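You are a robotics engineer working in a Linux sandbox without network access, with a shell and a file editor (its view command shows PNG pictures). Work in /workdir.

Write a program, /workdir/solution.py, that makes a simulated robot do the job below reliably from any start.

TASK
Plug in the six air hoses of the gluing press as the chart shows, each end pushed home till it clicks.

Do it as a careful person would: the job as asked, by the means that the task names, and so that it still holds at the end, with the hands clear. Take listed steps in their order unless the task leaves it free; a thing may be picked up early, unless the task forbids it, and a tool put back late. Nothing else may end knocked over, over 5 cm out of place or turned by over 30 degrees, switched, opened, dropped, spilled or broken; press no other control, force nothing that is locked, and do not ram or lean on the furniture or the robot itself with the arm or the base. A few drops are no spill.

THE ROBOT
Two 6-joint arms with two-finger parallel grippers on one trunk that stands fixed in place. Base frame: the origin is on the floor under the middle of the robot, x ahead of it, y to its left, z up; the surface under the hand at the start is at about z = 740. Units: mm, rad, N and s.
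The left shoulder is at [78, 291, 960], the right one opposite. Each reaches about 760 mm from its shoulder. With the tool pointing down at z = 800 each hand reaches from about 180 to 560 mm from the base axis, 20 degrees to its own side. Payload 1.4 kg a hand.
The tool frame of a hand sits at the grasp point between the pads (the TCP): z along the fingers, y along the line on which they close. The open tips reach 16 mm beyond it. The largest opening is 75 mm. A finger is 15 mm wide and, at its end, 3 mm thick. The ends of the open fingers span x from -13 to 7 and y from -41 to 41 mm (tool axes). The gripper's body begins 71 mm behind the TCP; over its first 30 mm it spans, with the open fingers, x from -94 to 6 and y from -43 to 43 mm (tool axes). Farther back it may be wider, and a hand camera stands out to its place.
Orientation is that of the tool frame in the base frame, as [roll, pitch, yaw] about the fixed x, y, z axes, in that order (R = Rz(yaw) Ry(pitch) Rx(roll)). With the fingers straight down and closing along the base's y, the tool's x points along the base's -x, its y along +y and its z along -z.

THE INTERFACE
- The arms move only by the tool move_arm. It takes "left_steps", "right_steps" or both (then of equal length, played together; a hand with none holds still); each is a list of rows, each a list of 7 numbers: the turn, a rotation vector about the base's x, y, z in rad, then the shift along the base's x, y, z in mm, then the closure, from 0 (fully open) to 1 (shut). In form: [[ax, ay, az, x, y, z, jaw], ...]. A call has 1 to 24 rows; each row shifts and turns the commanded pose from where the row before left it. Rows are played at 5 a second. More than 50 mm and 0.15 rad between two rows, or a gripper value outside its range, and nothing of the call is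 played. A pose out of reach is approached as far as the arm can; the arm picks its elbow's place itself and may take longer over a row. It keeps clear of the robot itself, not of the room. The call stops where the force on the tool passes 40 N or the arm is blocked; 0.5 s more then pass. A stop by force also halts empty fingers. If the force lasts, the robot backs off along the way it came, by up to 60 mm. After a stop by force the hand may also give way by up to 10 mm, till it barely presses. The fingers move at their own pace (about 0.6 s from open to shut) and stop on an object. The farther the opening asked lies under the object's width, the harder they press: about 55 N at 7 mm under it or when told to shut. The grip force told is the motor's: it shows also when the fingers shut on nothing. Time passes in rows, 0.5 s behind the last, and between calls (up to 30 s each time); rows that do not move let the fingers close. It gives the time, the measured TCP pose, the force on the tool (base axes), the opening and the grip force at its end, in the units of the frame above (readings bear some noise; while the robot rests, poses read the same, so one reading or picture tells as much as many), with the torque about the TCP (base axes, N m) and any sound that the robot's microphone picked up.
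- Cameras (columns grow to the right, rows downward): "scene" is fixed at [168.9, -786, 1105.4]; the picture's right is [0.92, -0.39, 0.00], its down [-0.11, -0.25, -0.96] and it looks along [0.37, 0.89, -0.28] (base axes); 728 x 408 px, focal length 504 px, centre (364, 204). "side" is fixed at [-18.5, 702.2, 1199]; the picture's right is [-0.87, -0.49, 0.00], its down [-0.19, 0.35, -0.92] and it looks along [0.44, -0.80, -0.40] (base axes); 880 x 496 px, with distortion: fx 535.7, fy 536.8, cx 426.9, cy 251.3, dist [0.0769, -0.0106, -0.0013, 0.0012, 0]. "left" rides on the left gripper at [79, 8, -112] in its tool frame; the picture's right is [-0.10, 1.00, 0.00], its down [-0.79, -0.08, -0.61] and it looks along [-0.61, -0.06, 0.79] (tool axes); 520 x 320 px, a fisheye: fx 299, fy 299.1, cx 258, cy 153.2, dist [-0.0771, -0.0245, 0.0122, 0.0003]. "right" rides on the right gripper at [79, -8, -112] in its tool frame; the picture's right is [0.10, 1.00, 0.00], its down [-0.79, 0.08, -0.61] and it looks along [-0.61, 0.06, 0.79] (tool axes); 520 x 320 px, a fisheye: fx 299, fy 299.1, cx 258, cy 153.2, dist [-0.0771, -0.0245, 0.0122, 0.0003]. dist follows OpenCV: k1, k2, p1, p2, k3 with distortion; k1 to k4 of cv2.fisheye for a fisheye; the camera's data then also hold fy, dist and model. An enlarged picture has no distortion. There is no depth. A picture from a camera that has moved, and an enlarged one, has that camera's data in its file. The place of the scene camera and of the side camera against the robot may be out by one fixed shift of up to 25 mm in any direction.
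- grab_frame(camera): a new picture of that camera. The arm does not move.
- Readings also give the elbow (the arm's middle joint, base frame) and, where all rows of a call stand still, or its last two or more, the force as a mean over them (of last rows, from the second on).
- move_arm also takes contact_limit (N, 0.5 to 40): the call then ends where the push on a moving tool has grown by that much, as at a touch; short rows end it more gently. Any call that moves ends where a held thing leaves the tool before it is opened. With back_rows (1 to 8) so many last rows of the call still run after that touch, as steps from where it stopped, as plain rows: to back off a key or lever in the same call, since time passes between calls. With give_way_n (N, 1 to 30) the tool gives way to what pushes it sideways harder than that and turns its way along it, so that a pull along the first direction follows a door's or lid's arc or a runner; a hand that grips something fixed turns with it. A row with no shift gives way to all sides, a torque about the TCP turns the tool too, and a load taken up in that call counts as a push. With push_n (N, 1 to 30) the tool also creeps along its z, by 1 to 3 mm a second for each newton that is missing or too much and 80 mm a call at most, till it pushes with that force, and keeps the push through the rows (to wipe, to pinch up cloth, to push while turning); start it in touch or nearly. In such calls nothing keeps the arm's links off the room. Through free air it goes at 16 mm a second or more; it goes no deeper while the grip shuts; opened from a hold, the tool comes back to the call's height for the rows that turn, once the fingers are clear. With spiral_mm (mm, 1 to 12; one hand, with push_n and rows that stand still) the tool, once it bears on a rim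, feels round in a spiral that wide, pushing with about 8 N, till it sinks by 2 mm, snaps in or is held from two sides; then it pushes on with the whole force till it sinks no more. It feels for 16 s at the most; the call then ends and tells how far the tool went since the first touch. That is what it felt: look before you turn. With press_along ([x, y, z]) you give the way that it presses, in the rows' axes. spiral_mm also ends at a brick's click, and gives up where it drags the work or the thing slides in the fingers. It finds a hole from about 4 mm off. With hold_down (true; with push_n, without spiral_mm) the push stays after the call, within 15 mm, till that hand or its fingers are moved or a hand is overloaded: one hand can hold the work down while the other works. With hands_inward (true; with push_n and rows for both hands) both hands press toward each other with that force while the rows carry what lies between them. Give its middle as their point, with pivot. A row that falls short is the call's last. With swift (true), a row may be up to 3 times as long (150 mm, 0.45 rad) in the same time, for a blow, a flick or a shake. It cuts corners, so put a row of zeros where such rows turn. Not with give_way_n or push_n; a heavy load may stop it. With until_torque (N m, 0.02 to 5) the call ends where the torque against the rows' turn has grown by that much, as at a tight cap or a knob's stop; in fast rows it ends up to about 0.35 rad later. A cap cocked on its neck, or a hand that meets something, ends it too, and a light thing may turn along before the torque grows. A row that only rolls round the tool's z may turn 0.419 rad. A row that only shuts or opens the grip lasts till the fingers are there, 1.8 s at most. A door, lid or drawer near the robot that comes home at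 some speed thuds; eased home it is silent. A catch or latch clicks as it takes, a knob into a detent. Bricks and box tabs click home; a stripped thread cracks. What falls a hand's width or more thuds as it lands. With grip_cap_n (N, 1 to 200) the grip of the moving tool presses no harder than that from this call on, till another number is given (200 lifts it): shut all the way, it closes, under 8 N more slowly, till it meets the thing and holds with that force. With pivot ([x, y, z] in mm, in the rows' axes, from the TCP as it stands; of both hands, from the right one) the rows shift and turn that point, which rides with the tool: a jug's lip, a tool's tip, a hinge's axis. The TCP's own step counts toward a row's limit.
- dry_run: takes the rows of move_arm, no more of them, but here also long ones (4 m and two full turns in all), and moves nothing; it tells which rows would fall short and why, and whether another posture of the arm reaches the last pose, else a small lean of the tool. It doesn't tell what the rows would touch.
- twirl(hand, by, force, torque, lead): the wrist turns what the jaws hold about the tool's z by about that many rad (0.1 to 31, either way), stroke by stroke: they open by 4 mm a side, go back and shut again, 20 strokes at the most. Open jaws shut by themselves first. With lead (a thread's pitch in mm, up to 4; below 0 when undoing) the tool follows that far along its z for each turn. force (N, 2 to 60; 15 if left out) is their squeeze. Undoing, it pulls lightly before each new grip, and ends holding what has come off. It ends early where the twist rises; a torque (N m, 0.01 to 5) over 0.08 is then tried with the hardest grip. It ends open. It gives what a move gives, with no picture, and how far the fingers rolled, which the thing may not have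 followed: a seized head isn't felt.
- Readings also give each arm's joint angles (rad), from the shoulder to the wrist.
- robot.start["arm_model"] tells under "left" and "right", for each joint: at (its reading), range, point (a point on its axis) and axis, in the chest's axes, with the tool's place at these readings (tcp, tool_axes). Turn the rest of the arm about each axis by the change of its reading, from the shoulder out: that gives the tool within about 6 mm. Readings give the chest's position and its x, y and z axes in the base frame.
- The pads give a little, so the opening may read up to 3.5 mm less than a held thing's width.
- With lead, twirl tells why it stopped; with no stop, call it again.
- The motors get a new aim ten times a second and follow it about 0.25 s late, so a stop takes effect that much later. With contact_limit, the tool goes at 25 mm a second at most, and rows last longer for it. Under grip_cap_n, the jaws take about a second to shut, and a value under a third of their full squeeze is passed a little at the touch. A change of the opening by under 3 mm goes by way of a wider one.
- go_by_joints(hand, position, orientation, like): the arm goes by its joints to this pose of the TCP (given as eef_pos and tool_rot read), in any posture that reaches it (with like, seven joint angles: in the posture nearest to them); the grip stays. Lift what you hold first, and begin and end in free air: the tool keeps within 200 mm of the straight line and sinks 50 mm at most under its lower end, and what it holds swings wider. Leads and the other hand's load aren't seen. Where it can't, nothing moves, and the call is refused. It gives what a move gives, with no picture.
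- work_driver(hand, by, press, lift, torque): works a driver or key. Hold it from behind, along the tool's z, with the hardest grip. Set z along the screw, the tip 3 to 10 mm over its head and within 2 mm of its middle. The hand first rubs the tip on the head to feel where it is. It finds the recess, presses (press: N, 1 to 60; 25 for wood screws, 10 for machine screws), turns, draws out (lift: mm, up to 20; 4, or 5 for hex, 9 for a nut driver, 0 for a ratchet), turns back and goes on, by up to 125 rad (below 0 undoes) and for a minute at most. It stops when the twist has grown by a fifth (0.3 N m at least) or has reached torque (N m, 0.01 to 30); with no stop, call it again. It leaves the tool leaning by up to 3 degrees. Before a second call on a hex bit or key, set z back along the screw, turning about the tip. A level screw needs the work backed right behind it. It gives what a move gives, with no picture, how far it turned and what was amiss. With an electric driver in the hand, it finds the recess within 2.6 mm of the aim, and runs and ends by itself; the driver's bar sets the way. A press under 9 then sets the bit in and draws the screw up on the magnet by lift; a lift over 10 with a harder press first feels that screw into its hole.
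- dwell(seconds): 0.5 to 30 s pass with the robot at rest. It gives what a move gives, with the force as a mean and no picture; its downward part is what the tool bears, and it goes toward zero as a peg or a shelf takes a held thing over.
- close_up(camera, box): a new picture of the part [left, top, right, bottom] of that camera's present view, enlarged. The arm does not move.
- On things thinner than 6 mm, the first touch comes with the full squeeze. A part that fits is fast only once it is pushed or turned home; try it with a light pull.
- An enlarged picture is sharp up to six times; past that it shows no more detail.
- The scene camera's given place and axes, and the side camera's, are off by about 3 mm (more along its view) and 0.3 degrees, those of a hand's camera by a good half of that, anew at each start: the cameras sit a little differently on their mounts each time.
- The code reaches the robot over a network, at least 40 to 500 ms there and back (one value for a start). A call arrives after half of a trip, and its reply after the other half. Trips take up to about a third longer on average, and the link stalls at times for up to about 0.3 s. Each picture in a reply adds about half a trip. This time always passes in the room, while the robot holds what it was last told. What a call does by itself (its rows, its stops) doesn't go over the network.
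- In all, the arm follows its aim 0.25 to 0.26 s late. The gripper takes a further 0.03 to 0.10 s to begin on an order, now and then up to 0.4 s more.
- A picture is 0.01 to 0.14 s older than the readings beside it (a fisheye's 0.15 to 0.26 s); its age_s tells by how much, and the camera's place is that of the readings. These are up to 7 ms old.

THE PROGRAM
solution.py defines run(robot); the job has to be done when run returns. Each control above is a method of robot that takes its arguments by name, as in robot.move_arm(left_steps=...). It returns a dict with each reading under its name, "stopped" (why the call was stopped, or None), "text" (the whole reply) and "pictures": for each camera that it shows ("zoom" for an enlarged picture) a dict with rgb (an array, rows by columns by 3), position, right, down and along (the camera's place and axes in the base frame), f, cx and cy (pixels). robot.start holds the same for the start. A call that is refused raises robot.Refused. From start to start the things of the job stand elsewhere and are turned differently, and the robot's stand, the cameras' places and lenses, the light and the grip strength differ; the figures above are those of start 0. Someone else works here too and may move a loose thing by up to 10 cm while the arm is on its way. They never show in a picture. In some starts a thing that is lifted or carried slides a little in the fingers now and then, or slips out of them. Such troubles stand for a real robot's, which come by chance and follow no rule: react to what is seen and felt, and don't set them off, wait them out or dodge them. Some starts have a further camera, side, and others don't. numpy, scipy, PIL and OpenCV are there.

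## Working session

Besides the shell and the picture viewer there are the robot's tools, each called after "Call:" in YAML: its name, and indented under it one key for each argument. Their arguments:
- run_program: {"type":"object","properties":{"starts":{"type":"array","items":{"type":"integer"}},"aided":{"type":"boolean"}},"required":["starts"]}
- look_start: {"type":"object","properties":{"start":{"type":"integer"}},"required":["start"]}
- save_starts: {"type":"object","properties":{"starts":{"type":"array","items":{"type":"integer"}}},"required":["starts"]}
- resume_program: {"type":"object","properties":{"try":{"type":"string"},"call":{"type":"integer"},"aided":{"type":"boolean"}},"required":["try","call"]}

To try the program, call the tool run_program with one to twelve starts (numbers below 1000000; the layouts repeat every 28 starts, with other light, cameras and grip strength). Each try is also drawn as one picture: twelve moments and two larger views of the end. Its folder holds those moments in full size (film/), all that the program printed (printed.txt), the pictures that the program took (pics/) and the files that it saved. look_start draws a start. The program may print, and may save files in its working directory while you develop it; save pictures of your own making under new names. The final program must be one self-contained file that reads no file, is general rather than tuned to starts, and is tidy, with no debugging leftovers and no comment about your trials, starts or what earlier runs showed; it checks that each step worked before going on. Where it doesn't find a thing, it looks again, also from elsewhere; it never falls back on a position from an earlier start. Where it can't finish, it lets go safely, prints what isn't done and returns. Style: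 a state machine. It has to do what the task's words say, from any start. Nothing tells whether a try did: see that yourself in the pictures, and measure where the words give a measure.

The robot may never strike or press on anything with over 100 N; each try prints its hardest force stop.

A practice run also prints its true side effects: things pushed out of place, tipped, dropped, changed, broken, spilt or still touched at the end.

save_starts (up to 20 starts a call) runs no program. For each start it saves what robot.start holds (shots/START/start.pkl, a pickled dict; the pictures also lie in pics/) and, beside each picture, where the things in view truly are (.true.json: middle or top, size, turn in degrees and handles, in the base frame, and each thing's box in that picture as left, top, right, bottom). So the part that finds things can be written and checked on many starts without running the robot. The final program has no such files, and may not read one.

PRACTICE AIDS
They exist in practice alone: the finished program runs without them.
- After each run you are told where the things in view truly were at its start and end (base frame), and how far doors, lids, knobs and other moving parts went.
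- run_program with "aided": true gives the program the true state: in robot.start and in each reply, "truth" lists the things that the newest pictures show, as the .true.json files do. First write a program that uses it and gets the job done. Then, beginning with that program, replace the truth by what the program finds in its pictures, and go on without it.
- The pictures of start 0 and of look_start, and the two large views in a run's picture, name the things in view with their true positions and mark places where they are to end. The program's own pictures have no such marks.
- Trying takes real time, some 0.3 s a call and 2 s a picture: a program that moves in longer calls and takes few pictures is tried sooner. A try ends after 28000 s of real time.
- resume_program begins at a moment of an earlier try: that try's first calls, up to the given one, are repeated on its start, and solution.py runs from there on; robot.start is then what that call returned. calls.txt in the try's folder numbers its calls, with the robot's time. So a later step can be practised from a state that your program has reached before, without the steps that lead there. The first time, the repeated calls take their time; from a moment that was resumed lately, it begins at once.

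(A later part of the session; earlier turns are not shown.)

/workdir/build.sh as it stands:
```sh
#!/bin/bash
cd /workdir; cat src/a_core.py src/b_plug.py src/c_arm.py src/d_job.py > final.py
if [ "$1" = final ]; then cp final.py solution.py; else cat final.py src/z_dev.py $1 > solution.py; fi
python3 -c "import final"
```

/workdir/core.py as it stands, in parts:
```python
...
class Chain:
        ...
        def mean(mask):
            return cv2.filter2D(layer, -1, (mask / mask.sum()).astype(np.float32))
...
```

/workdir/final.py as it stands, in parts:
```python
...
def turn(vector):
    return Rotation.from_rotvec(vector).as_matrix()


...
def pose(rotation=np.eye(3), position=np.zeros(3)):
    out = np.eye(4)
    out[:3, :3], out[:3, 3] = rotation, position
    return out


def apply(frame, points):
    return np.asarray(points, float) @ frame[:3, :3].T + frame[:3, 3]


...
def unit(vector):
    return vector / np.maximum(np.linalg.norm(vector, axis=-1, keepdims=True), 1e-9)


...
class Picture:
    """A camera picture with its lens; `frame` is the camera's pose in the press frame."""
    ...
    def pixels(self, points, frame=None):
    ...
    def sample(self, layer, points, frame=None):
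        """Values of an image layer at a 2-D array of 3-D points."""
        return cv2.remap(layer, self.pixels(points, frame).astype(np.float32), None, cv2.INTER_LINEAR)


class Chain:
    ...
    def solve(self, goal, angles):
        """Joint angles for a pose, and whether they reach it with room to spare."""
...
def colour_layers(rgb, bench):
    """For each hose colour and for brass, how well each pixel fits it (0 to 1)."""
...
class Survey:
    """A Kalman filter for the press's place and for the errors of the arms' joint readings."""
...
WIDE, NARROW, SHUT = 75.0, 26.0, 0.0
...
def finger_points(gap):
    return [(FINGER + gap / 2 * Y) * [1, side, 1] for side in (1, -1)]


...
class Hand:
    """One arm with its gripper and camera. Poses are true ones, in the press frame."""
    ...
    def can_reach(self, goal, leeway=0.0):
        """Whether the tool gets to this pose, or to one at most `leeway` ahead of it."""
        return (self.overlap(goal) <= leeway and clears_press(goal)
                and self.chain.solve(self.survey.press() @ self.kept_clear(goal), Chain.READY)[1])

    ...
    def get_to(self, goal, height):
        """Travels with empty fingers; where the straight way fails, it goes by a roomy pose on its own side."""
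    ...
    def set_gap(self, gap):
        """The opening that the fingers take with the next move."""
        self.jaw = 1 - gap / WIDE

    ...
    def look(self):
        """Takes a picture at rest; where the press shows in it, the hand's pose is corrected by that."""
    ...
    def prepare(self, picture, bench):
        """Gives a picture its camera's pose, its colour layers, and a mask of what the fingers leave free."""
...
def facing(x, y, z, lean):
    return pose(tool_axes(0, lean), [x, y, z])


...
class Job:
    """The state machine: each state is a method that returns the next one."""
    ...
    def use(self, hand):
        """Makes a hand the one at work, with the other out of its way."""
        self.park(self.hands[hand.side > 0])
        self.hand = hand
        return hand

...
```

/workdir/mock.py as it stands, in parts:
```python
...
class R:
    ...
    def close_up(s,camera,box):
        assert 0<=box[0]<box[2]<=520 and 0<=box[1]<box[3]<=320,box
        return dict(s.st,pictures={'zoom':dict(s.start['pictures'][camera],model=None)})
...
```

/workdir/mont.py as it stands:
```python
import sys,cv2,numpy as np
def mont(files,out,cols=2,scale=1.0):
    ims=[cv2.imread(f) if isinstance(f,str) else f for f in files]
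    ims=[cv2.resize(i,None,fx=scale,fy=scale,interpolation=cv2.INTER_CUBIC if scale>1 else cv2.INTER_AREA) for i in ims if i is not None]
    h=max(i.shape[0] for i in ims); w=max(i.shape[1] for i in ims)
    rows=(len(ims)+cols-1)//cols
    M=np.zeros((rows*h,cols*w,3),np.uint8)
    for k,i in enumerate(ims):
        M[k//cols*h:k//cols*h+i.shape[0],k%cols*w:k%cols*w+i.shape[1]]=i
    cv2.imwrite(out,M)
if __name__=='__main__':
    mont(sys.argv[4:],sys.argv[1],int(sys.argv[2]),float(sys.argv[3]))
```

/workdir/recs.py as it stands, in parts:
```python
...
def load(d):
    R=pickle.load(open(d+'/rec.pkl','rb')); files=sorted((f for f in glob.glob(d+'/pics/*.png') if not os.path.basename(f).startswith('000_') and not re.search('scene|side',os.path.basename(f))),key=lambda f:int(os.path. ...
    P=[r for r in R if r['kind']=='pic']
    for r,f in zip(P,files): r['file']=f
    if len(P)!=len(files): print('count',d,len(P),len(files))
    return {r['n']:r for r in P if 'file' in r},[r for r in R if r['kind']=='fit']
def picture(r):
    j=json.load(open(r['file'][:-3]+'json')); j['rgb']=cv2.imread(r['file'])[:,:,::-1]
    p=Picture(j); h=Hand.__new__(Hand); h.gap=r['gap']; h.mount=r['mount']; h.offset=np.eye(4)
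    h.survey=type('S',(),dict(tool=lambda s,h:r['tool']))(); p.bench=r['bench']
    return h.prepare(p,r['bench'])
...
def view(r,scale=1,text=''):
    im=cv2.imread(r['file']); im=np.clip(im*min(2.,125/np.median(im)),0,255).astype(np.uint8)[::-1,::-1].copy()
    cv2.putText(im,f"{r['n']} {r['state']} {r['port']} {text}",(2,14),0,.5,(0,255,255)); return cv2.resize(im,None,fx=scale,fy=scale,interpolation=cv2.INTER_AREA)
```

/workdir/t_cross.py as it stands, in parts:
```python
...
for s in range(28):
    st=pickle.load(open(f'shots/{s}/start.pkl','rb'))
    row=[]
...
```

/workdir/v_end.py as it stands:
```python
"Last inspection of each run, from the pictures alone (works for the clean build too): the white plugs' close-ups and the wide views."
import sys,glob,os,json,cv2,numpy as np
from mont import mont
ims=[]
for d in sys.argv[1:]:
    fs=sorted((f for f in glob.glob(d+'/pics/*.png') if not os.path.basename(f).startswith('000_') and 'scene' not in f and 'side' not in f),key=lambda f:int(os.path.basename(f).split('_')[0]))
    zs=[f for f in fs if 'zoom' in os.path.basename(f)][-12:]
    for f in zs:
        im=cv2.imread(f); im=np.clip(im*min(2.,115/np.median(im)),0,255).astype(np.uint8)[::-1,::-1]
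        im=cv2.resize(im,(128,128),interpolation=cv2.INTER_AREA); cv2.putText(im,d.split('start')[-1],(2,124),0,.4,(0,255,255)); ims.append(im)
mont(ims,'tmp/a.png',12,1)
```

View /workdir/tmp/a.png

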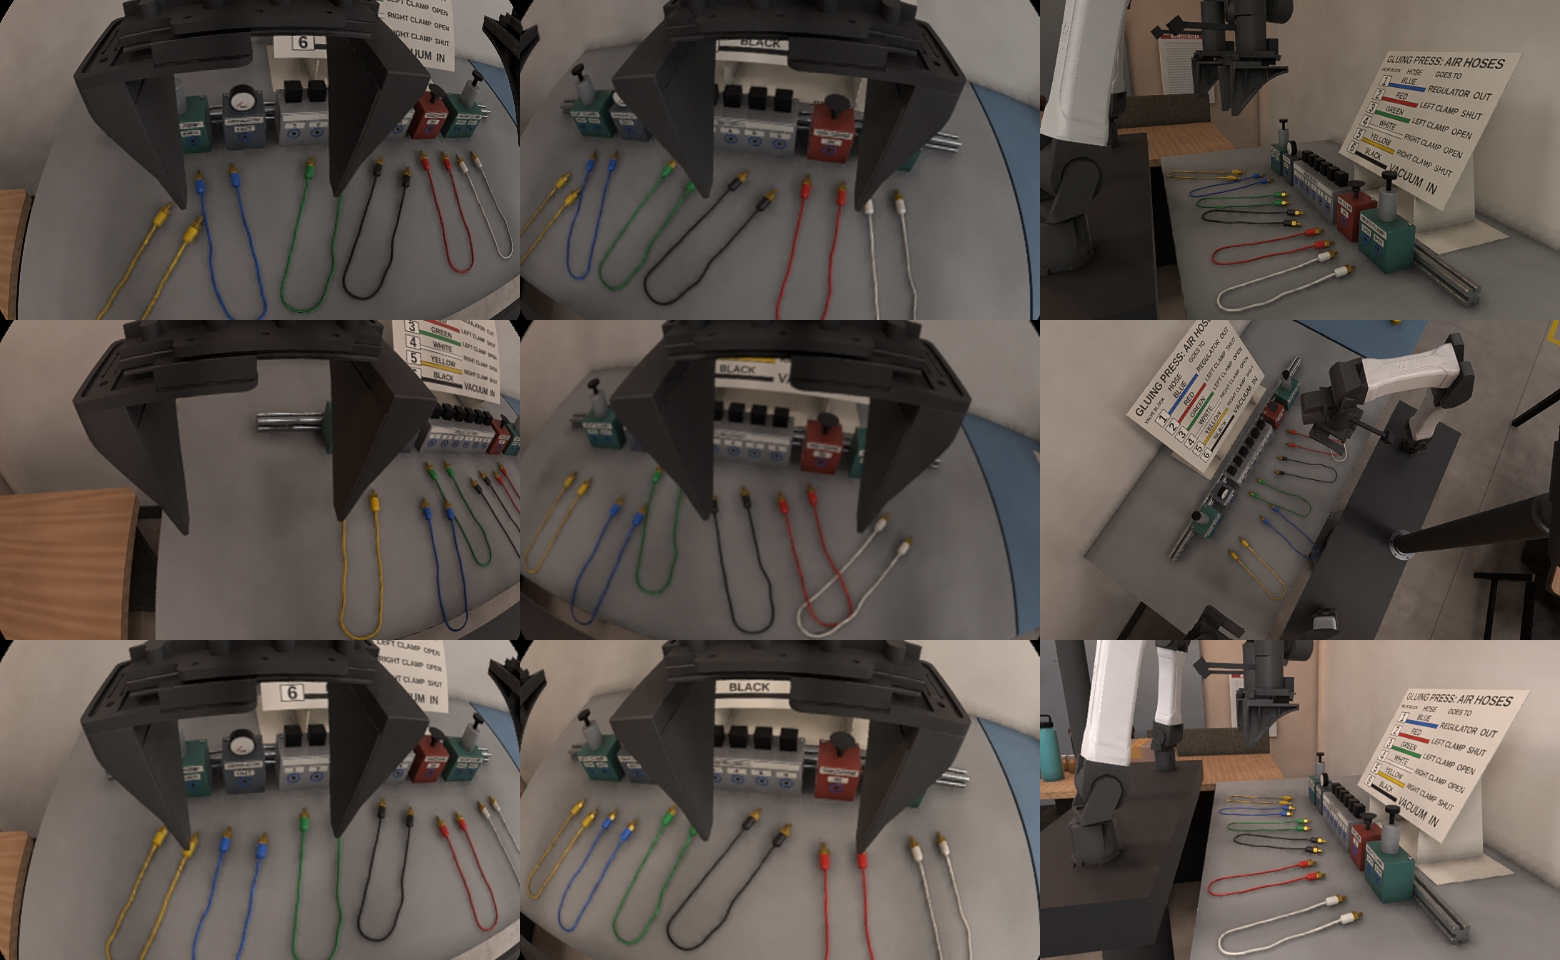

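```bash
cd /workdir && cat > t_h2.py <<'E'
from final import *
import pickle
class R: start=pickle.load(open('shots/23/start.pkl','rb'))
s=Survey(); s.mean[:2]=536,-10
h=Hand(R,'left',s)
C=np.array([[130,150,110],[130,-150,110],[250,150,270],[250,-150,270.]])
for x,y,z,lean,hd in product((-200,-140),(0,100),(300,380),(0.7,0.9,1.1),(0,)):
    T=facing(x,y,z,lean); p=h.view; p.frame=T@h.mount
    print(x,y,z,lean,h.can_reach(T),p.pixels(C).round().astype(int).tolist())
print(p.pixels(finger_points(75)[0][:3],h.mount),p.pixels(finger_points(75)[1][:3],h.mount))
E
python3 t_h2.py
```

```text
-200 0 300 0.7 True [[350, 77], [182, 90], [349, 176], [200, 187]]
-200 0 300 0.9 True [[348, 35], [176, 49], [345, 131], [197, 143]]
-200 0 300 1.1 True [[346, -6], [169, 9], [342, 87], [193, 99]]
-200 0 380 0.7 False [[342, 40], [183, 53], [344, 137], [199, 149]]
-200 0 380 0.9 True [[340, -3], [177, 12], [341, 93], [195, 104]]
-200 0 380 1.1 True [[338, -44], [169, -28], [338, 48], [189, 61]]
-200 100 300 0.7 True [[295, 79], [133, 98], [300, 181], [156, 189]]
-200 100 300 0.9 True [[291, 36], [127, 60], [296, 135], [153, 147]]
-200 100 300 1.1 True [[288, -6], [119, 23], [292, 89], [148, 105]]
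-200 100 380 0.7 True [[289, 41], [137, 62], [296, 141], [155, 153]]
-200 100 380 0.9 True [[286, -2], [130, 23], [292, 95], [151, 110]]
-200 100 380 1.1 True [[282, -44], [121, -14], [289, 50], [146, 68]]
-140 0 300 0.7 True [[357, 60], [171, 76], [356, 172], [191, 184]]
-140 0 300 0.9 True [[356, 21], [164, 37], [352, 129], [188, 142]]
-140 0 300 1.1 True [[355, -18], [156, 0], [349, 86], [184, 99]]
-140 0 380 0.7 False [[347, 22], [174, 37], [350, 129], [191, 142]]
-140 0 380 0.9 True [[346, -19], [166, -3], [347, 86], [186, 99]]
-140 0 380 1.1 True [[345, -58], [158, -40], [345, 43], [181, 57]]
-140 100 300 0.7 True [[296, 62], [119, 86], [302, 177], [144, 187]]
-140 100 300 0.9 True [[293, 21], [112, 50], [298, 133], [141, 146]]
-140 100 300 1.1 True [[290, -19], [103, 16], [295, 89], [137, 106]]
-140 100 380 0.7 True [[290, 23], [125, 48], [298, 133], [144, 146]]
-140 100 380 0.9 True [[286, -19], [116, 11], [294, 89], [140, 106]]
-140 100 380 1.1 True [[283, -60], [106, -23], [291, 45], [134, 66]]
[[332.76905976 106.15978972]
 [338.45867232 105.849499  ]
 [332.96421873 132.50560515]] [[185.54563281 118.60463316]
 [180.1128902  119.22614886]
 [190.40825032 143.95468506]]
```

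```bash
cd /workdir && cat > src/x_chart.py <<'E'

# experiment: pictures of the chart
def choose_hose(self):
    for hand in self.hands[::-1]:
        self.use(hand); hand.set_gap(WIDE)
        for x,y,z,lean in ((-200,30,320,1.0),(-170,130,360,0.9)):
            hand.get_to(facing(x,y*hand.side,z,lean),200)
            hand.look()
            reply=hand.robot.close_up(camera=hand.name,box=[130,0,390,140]); hand.prepare(Picture(reply['pictures']['zoom']),hand.view.bench)
    return self.finish
Job.choose_hose=choose_hose
E
./build.sh src/x_chart.py
```

```text
(no output)
```

Call:
run_program:
  starts: [0,5]

```text
start 0: the program ran to its end; ended at 71 s after 32 calls; force stops 0; side effects: none; picture: runs/023_start0/film.png
truly, at the start (base frame, mm): yellow air hose middle [297.0, 329.0, 743.0]; yellow hose plug middle [422.0, 289.0, 747.0], turned -120.0 degrees; yellow hose plug middle [395.0, 242.0, 747.0], turned -120.0 degrees; blue air hose middle [351.0, 191.0, 743.0]; blue hose plug middle [474.0, 236.0, 747.0], turned -82.0 degrees; blue hose plug middle [482.0, 183.0, 747.0], turned -82.0 degrees; green air hose middle [356.0, 82.0, 743.0]; green hose plug middle [485.0, 65.0, 747.0], turned -109.0 degrees; green hose plug middle [467.0, 14.0, 747.0], turned -109.0 degrees; black air hose middle [353.0, -12.0, 743.0]; black hose plug middle [477.0, -53.0, 747.0], turned -120.0 degrees; black hose plug middle [450.0, -99.0, 747.0], turned -120.0 degrees; red air hose middle [351.0, -168.0, 743.0]; red hose plug middle [481.0, -153.0, 747.0], turned -95.0 degrees; red hose plug middle [476.0, -206.0, 747.0], turned -95.0 degrees; white air hose middle [341.0, -286.0, 743.0]
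truly, at the end (base frame, mm): yellow air hose middle [297.0, 329.0, 743.0]; yellow hose plug middle [422.0, 289.0, 747.0], turned -120.0 degrees; yellow hose plug middle [395.0, 242.0, 747.0], turned -120.0 degrees; blue air hose middle [351.0, 191.0, 743.0]; blue hose plug middle [474.0, 236.0, 747.0], turned -82.0 degrees; blue hose plug middle [482.0, 183.0, 747.0], turned -82.0 degrees; green air hose middle [356.0, 82.0, 743.0]; green hose plug middle [485.0, 65.0, 747.0], turned -109.0 degrees; green hose plug middle [467.0, 14.0, 747.0], turned -109.0 degrees; black air hose middle [353.0, -12.0, 743.0]; black hose plug middle [477.0, -53.0, 747.0], turned -120.0 degrees; black hose plug middle [450.0, -99.0, 747.0], turned -120.0 degrees; red air hose middle [351.0, -168.0, 743.0]; red hose plug middle [481.0, -153.0, 747.0], turned -95.0 degrees; red hose plug middle [476.0, -206.0, 747.0], turned -95.0 degrees; white air hose middle [341.0, -286.0, 743.0]

start 5: the program ran to its end; ended at 75 s after 32 calls; force stops 0; side effects: none; picture: runs/023_start5/film.png
truly, at the start (base frame, mm): yellow air hose middle [306.0, 308.0, 743.0]; yellow hose plug middle [437.0, 309.0, 747.0], turned -101.0 degrees; yellow hose plug middle [426.0, 256.0, 747.0], turned -101.0 degrees; blue air hose middle [269.0, 149.0, 743.0]; blue hose plug middle [400.0, 157.0, 747.0], turned -99.0 degrees; blue hose plug middle [392.0, 103.0, 747.0], turned -99.0 degrees; green air hose middle [358.0, 59.0, 743.0]; green hose plug middle [483.0, 104.0, 747.0], turned -87.0 degrees; green hose plug middle [486.0, 50.0, 747.0], turned -87.0 degrees; black air hose middle [329.0, -83.0, 743.0]; black hose plug middle [439.0, -14.0, 747.0], turned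 -70.0 degrees; black hose plug middle [458.0, -64.0, 747.0], turned -70.0 degrees; red air hose middle [348.0, -189.0, 744.0]; red hose plug middle [456.0, -125.0, 747.0], turned -71.0 degrees; red hose plug middle [481.0, -172.0, 747.0], turned -77.0 degrees; white air hose middle [321.0, -237.0, 744.0]
truly, at the end (base frame, mm): yellow air hose middle [306.0, 308.0, 743.0]; yellow hose plug middle [437.0, 309.0, 747.0], turned -101.0 degrees; yellow hose plug middle [426.0, 256.0, 747.0], turned -101.0 degrees; blue air hose middle [269.0, 149.0, 743.0]; blue hose plug middle [400.0, 157.0, 747.0], turned -99.0 degrees; blue hose plug middle [392.0, 103.0, 747.0], turned -99.0 degrees; green air hose middle [358.0, 59.0, 743.0]; green hose plug middle [483.0, 104.0, 747.0], turned -87.0 degrees; green hose plug middle [486.0, 50.0, 747.0], turned -87.0 degrees; black air hose middle [329.0, -83.0, 743.0]; black hose plug middle [439.0, -14.0, 747.0], turned -70.0 degrees; black hose plug middle [458.0, -64.0, 747.0], turned -70.0 degrees; red air hose middle [348.0, -189.0, 744.0]; red hose plug middle [456.0, -125.0, 747.0], turned -71.0 degrees; red hose plug middle [481.0, -172.0, 747.0], turned -77.0 degrees; white air hose middle [321.0, -237.0, 744.0]
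```

```bash
cd /workdir && ./build.sh final; python3 - <<'E'
from recs import *
ims=[]
for d in ('runs/023_start0','runs/023_start5'):
    P,F=load(d)
    for n,r in P.items():
        if r['state']=='choose_hose':
            im=cv2.imread(r['file']); print(n,im.shape,r['sighted'],r['tool'][:3,3])
            ims.append(cv2.resize(im[::-1,::-1],(390,240),interpolation=cv2.INTER_AREA))
mont(ims,'tmp/a.png',4,1)
E
```

```text
17 (320, 520, 3) False [-201.8  -27.4  319.1]
18 (520, 520, 3) None [-201.8  -27.4  319.1]
21 (320, 520, 3) False [-167.2 -129.2  358.5]
22 (520, 520, 3) None [-167.2 -129.2  358.5]
26 (320, 520, 3) False [-200.4   29.8  320. ]
27 (520, 520, 3) None [-200.4   29.8  320. ]
30 (320, 520, 3) False [-169.1  129.8  361.6]
31 (520, 520, 3) None [-169.1  129.8  361.6]
17 (320, 520, 3) False [-203.   -30.   320.1]
18 (520, 520, 3) None [-203.   -30.   320.1]
21 (320, 520, 3) False [-165.5 -129.8  362.3]
22 (520, 520, 3) None [-165.5 -129.8  362.3]
26 (320, 520, 3) False [-201.5   29.7  321.5]
27 (520, 520, 3) None [-201.5   29.7  321.5]
30 (320, 520, 3) False [-168.6  130.9  358.6]
31 (520, 520, 3) None [-168.6  130.9  358.6]
```

View /workdir/tmp/a.png

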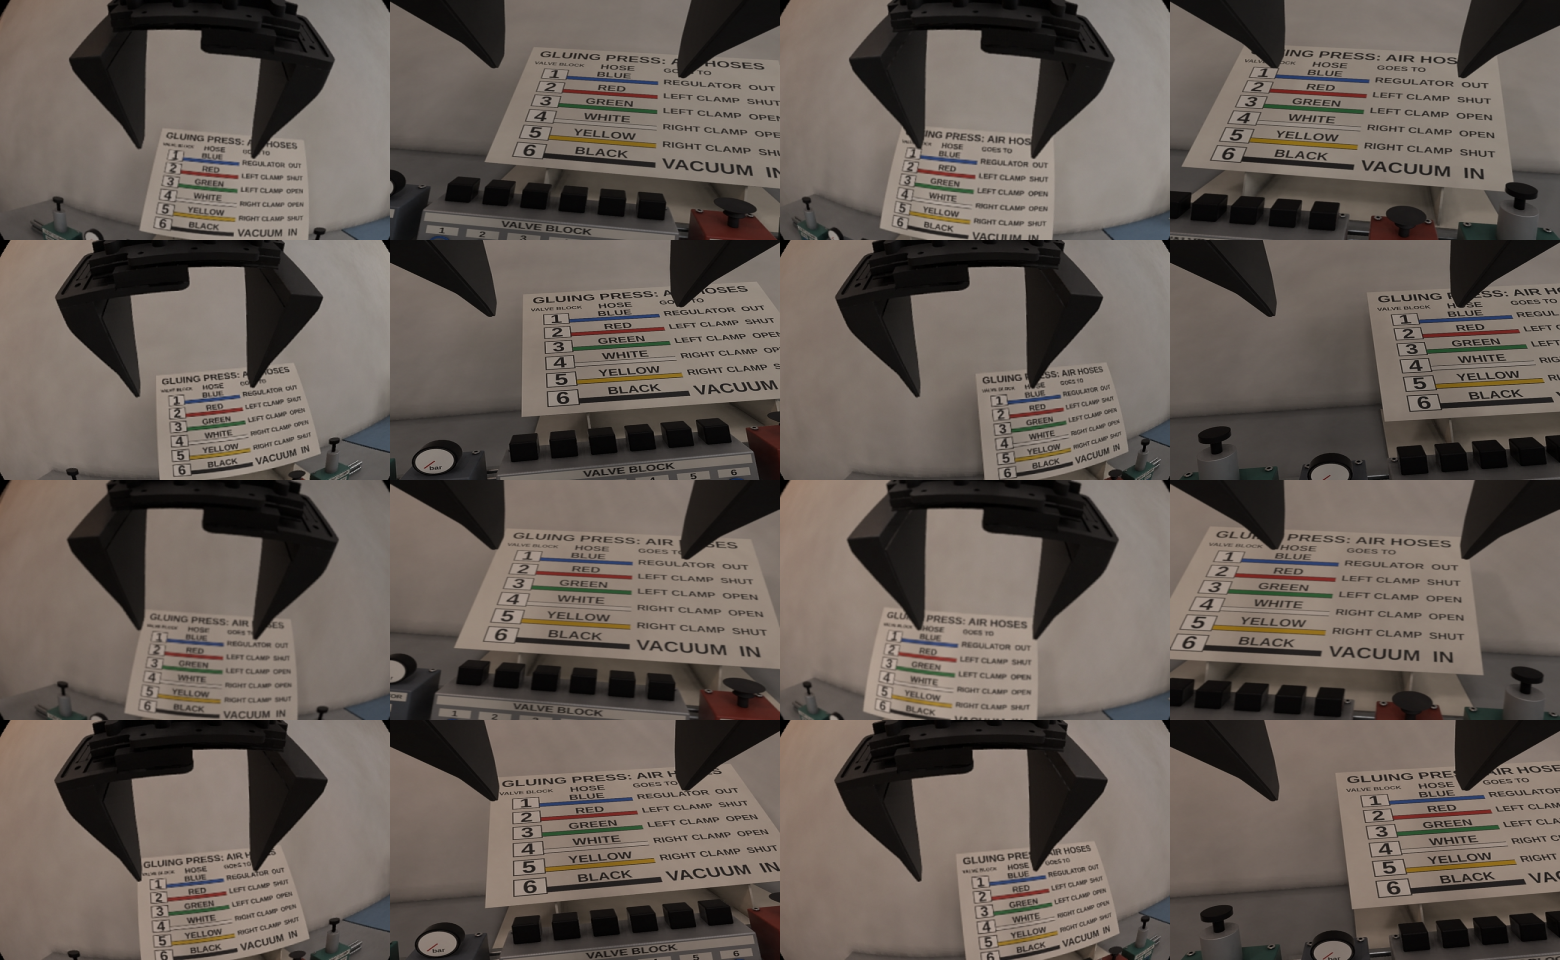

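```bash
cd /workdir && cat > t_plane.py <<'E'
from recs import *
from scipy.optimize import least_squares
def ray(p,uv):
    v=np.r_[(np.array(uv)-p.centre)/p.focal,1]; return p.frame[:3,3],unit(p.frame[:3,:3]@v)
for d in ('runs/023_start0','runs/023_start5'):
    P,F=load(d); rays={}
    for n,r in P.items():
        if r['state']=='choose_hose' and r['zoom']:
            p=picture(r); L=colour_layers(p.rgb,np.median(p.rgb.reshape(-1,3),0))
            for c in('blue','red','green','yellow'):
                k,lab,st,ce=cv2.connectedComponentsWithStats((L[c]>.5).astype(np.uint8))
                ok=[i for i in range(1,k) if st[i,2]>2.5*st[i,3] and st[i,4]>300]
                if ok:
                    i=max(ok,key=lambda i:st[i,4]); ys,xs=np.nonzero(lab==i)
                    for e,m in(('l',xs>=xs.max()-2),('r',xs<=xs.min()+2)): rays.setdefault(c+e,[]).append(ray(p,(xs[m].mean(),ys[m].mean())))
    for k,R in rays.items():
        A=sum(np.eye(3)-np.outer(v,v) for o,v in R); b=sum((np.eye(3)-np.outer(v,v))@o for o,v in R); x=np.linalg.solve(A,b)
        print(d[-2:],k,len(R),x,[round(np.linalg.norm(np.cross(x-o,v)),1) for o,v in R])
E
python3 t_plane.py; python3 -c "
import json
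for s in range(0,28,4):
    t=json.load(open(f'shots/{s}/pics/000_scene.true.json')); t=t if isinstance(t,list) else list(t.values())[0]
    print(s,set(x['name'] for x in t))
" | cut -c1-300 | head -3
```

```text
t0 bluel 4 [251.   31.8 270.3] [np.float64(1.9), np.float64(1.2), np.float64(2.0), np.float64(1.9)]
t0 bluer 4 [ 243.9 -112.2  270.2] [np.float64(0.9), np.float64(1.5), np.float64(1.8), np.float64(1.9)]
t0 redl 4 [231.9  33.1 237.5] [np.float64(1.8), np.float64(1.1), np.float64(1.7), np.float64(1.6)]
t0 redr 4 [ 225.9 -112.1  237.3] [np.float64(0.7), np.float64(1.7), np.float64(1.5), np.float64(1.9)]
t0 greenl 4 [212.3  33.4 204.8] [np.float64(1.9), np.float64(1.3), np.float64(1.8), np.float64(2.0)]
t0 greenr 4 [ 205.7 -111.1  205. ] [np.float64(0.7), np.float64(1.6), np.float64(1.3), np.float64(2.1)]
t0 yellowl 4 [172.4  35.6 140.1] [np.float64(1.2), np.float64(1.1), np.float64(1.2), np.float64(1.1)]
t0 yellowr 4 [ 166.5 -110.3  140.1] [np.float64(0.9), np.float64(2.2), np.float64(1.0), np.float64(2.0)]
t5 bluel 4 [254.4  81.3 262.1] [np.float64(3.5), np.float64(2.8), np.float64(4.6), np.float64(0.6)]
t5 bluer 4 [253.5 -68.  264.1] [np.float64(2.4), np.float64(2.4), np.float64(4.2), np.float64(0.5)]
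t5 redl 4 [231.4  80.5 228.5] [np.float64(3.3), np.float64(3.0), np.float64(3.9), np.float64(0.3)]
t5 redr 4 [233.7 -69.3 230.4] [np.float64(1.6), np.float64(2.0), np.float64(3.7), np.float64(0.8)]
t5 greenl 4 [211.9  79.2 194.6] [np.float64(2.6), np.float64(2.6), np.float64(3.8), np.float64(0.6)]
t5 greenr 4 [212.3 -69.8 197. ] [np.float64(1.5), np.float64(2.2), np.float64(3.4), np.float64(0.5)]
t5 yellowl 4 [172.4  78.7 127.1] [np.float64(2.7), np.float64(3.0), np.float64(3.6), np.float64(0.6)]
t5 yellowr 4 [172.1 -72.3 129.9] [np.float64(1.8), np.float64(1.8), np.float64(2.8), np.float64(0.8)]Traceback (most recent call last):
  File "<string>", line 5, in <module>
    print(s,set(x['name'] for x in t))
                                   ^
TypeError: 'float' object is not iterable
```

```bash
cd /workdir && python3 -c "import cv2;print(cv2.__version__)"; cat > t_rect.py <<'E'
from recs import *
TILT=0.54
SHEET=pose(turn(TILT*Y),[205,-110,200])
def rect(p,step=1.):
    ys,zs=np.arange(380,-381,-step),np.arange(200,-181,-step)
    return p.sample(p.rgb,apply(SHEET,np.stack(np.broadcast_arrays(0.,ys,zs[:,None]),-1)))
ims=[]
for s in range(28):
    d=pickle.load(open(f'shots/{s}/start.pkl','rb')); p=Picture(d['pictures']['scene']); p.frame=pose(position=[-536,10,-740])@p.told
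    im=rect(p)[:,:,::-1]; im=np.clip(im*150/np.median(im[im>0]),0,255).astype(np.uint8); im=cv2.resize(im,None,fx=.5,fy=.5,interpolation=cv2.INTER_AREA)
    cv2.line(im,(190,0),(190,190),(0,0,255)); cv2.line(im,(0,100),(380,100),(0,0,255)); cv2.putText(im,str(s),(2,14),0,.5,(0,255,255)); ims.append(im)
mont(ims,'tmp/a.png',4,1)
E
python3 t_rect.py
```

```text
4.12.0
```

View /workdir/tmp/a.png

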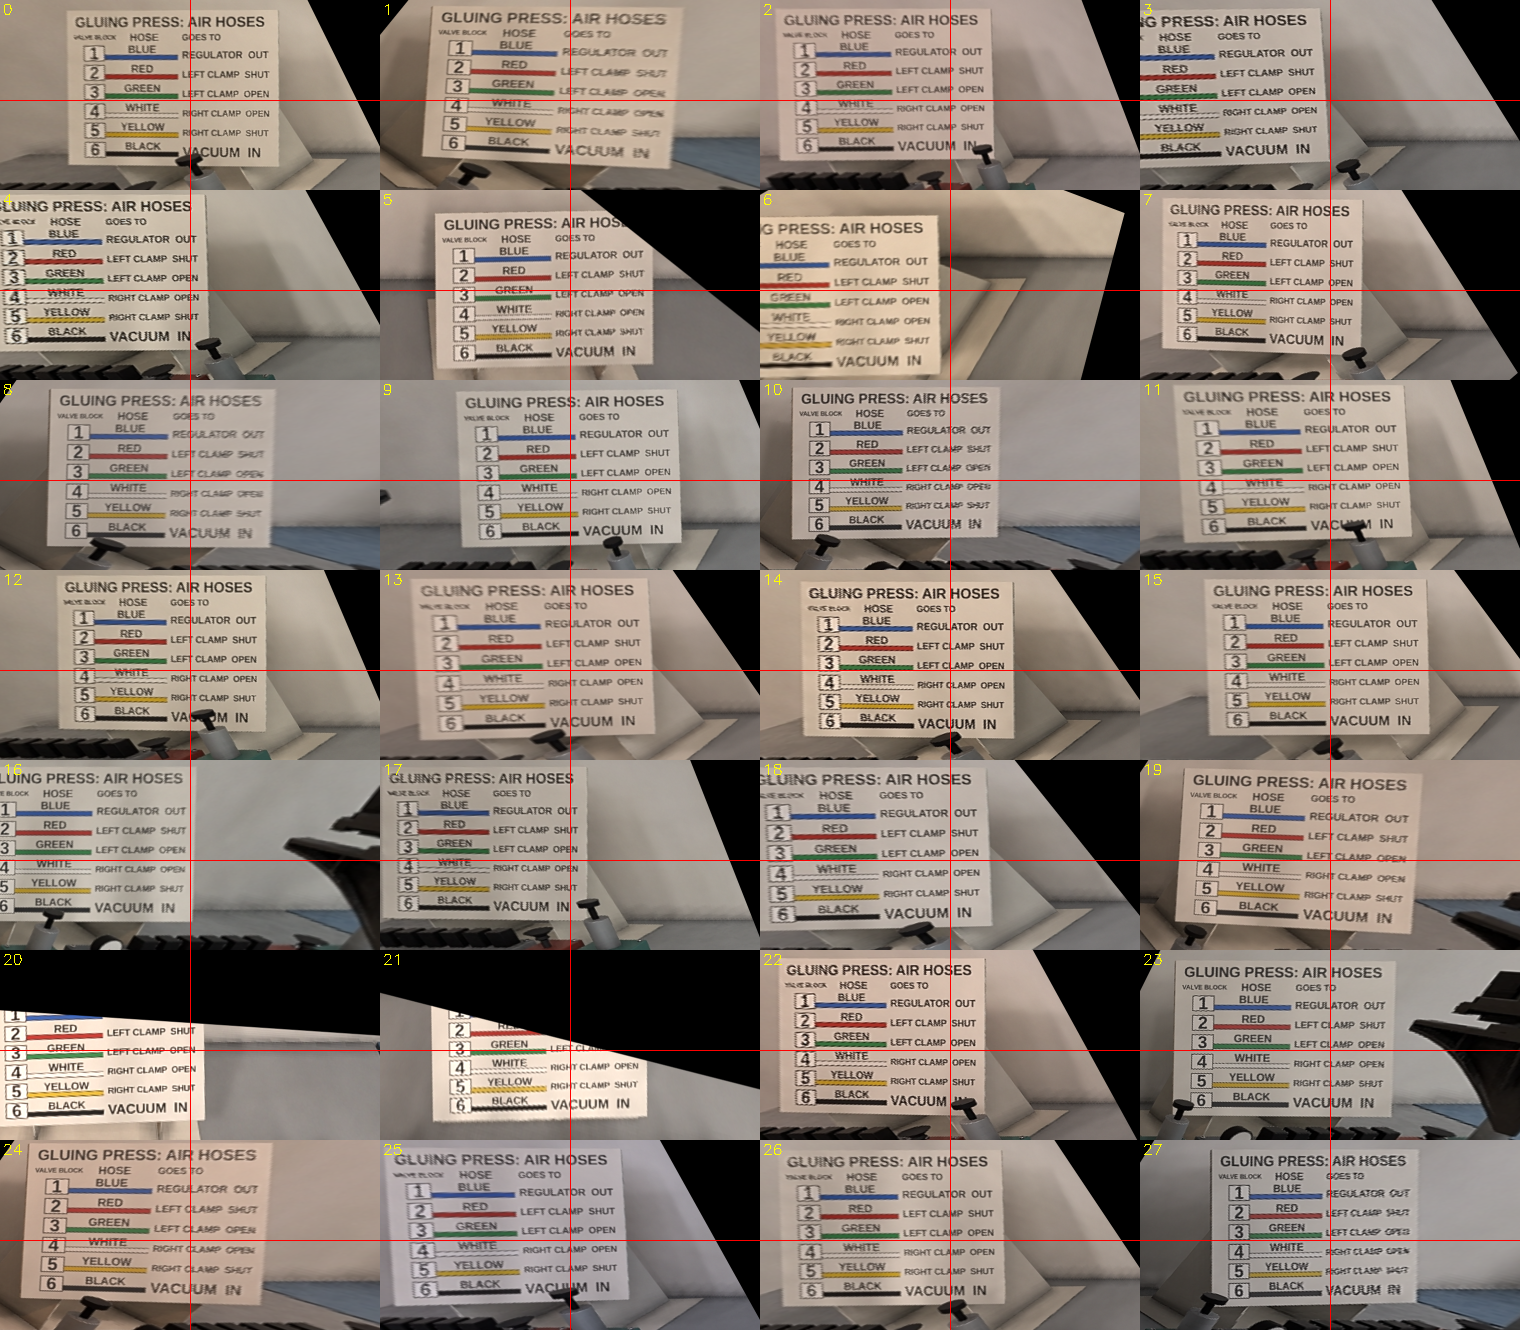

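```bash
cd /workdir; ls; ls src; wc -l src/*.py; cat build.sh
```

```text
__pycache__
arm.py
bench.py
build.sh
calib1.py
calib2.py
core.py
dev.py
final.py
fitarm.py
fitarm2.py
kin.py
loc.py
mock.py
mont.py
pics
plug.py
recs.py
runs
seq.py
shots
solution.py
src
src_v2
src_v2b
src_v3
src_v4
src_v5
src_v6
src_v7
start0
t_clut.py
t_col.py
t_conv.py
t_cross.py
t_dry.py
t_false.py
t_fing.py
t_h.py
t_h2.py
t_held.py
t_held2.py
t_held3.py
t_held4.py
t_hi.py
t_hrel.py
t_insp.py
t_insp2.py
t_land.py
t_lie.py
t_lie2.py
t_loc.py
t_lu.py
t_ms.py
t_near.py
t_path.py
t_plane.py
t_plug.py
t_push.py
t_reach.py
t_rect.py
t_rel.py
t_rival.py
t_stiff.py
t_top.py
t_yel.py
tmp
v_after.py
v_clut.py
v_end.py
v_find.py
v_fit.py
v_hov.py
v_seq.py
v_trace.py
viz.py
a_core.py
b_plug.py
c_arm.py
d_job.py
old_d_job.txt
x_chart.py
x_dry.py
x_exp.py
x_pop.py
x_proud.py
x_resume.py
z_dev.py
  275 src/a_core.py
  337 src/b_plug.py
  199 src/c_arm.py
  608 src/d_job.py
   11 src/x_chart.py
   26 src/x_dry.py
   45 src/x_exp.py
   17 src/x_pop.py
   16 src/x_proud.py
   12 src/x_resume.py
   64 src/z_dev.py
 1610 total
#!/bin/bash
cd /workdir; cat src/a_core.py src/b_plug.py src/c_arm.py src/d_job.py > final.py
if [ "$1" = final ]; then cp final.py solution.py; else cat final.py src/z_dev.py $1 > solution.py; fi
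python3 -c "import final"
```

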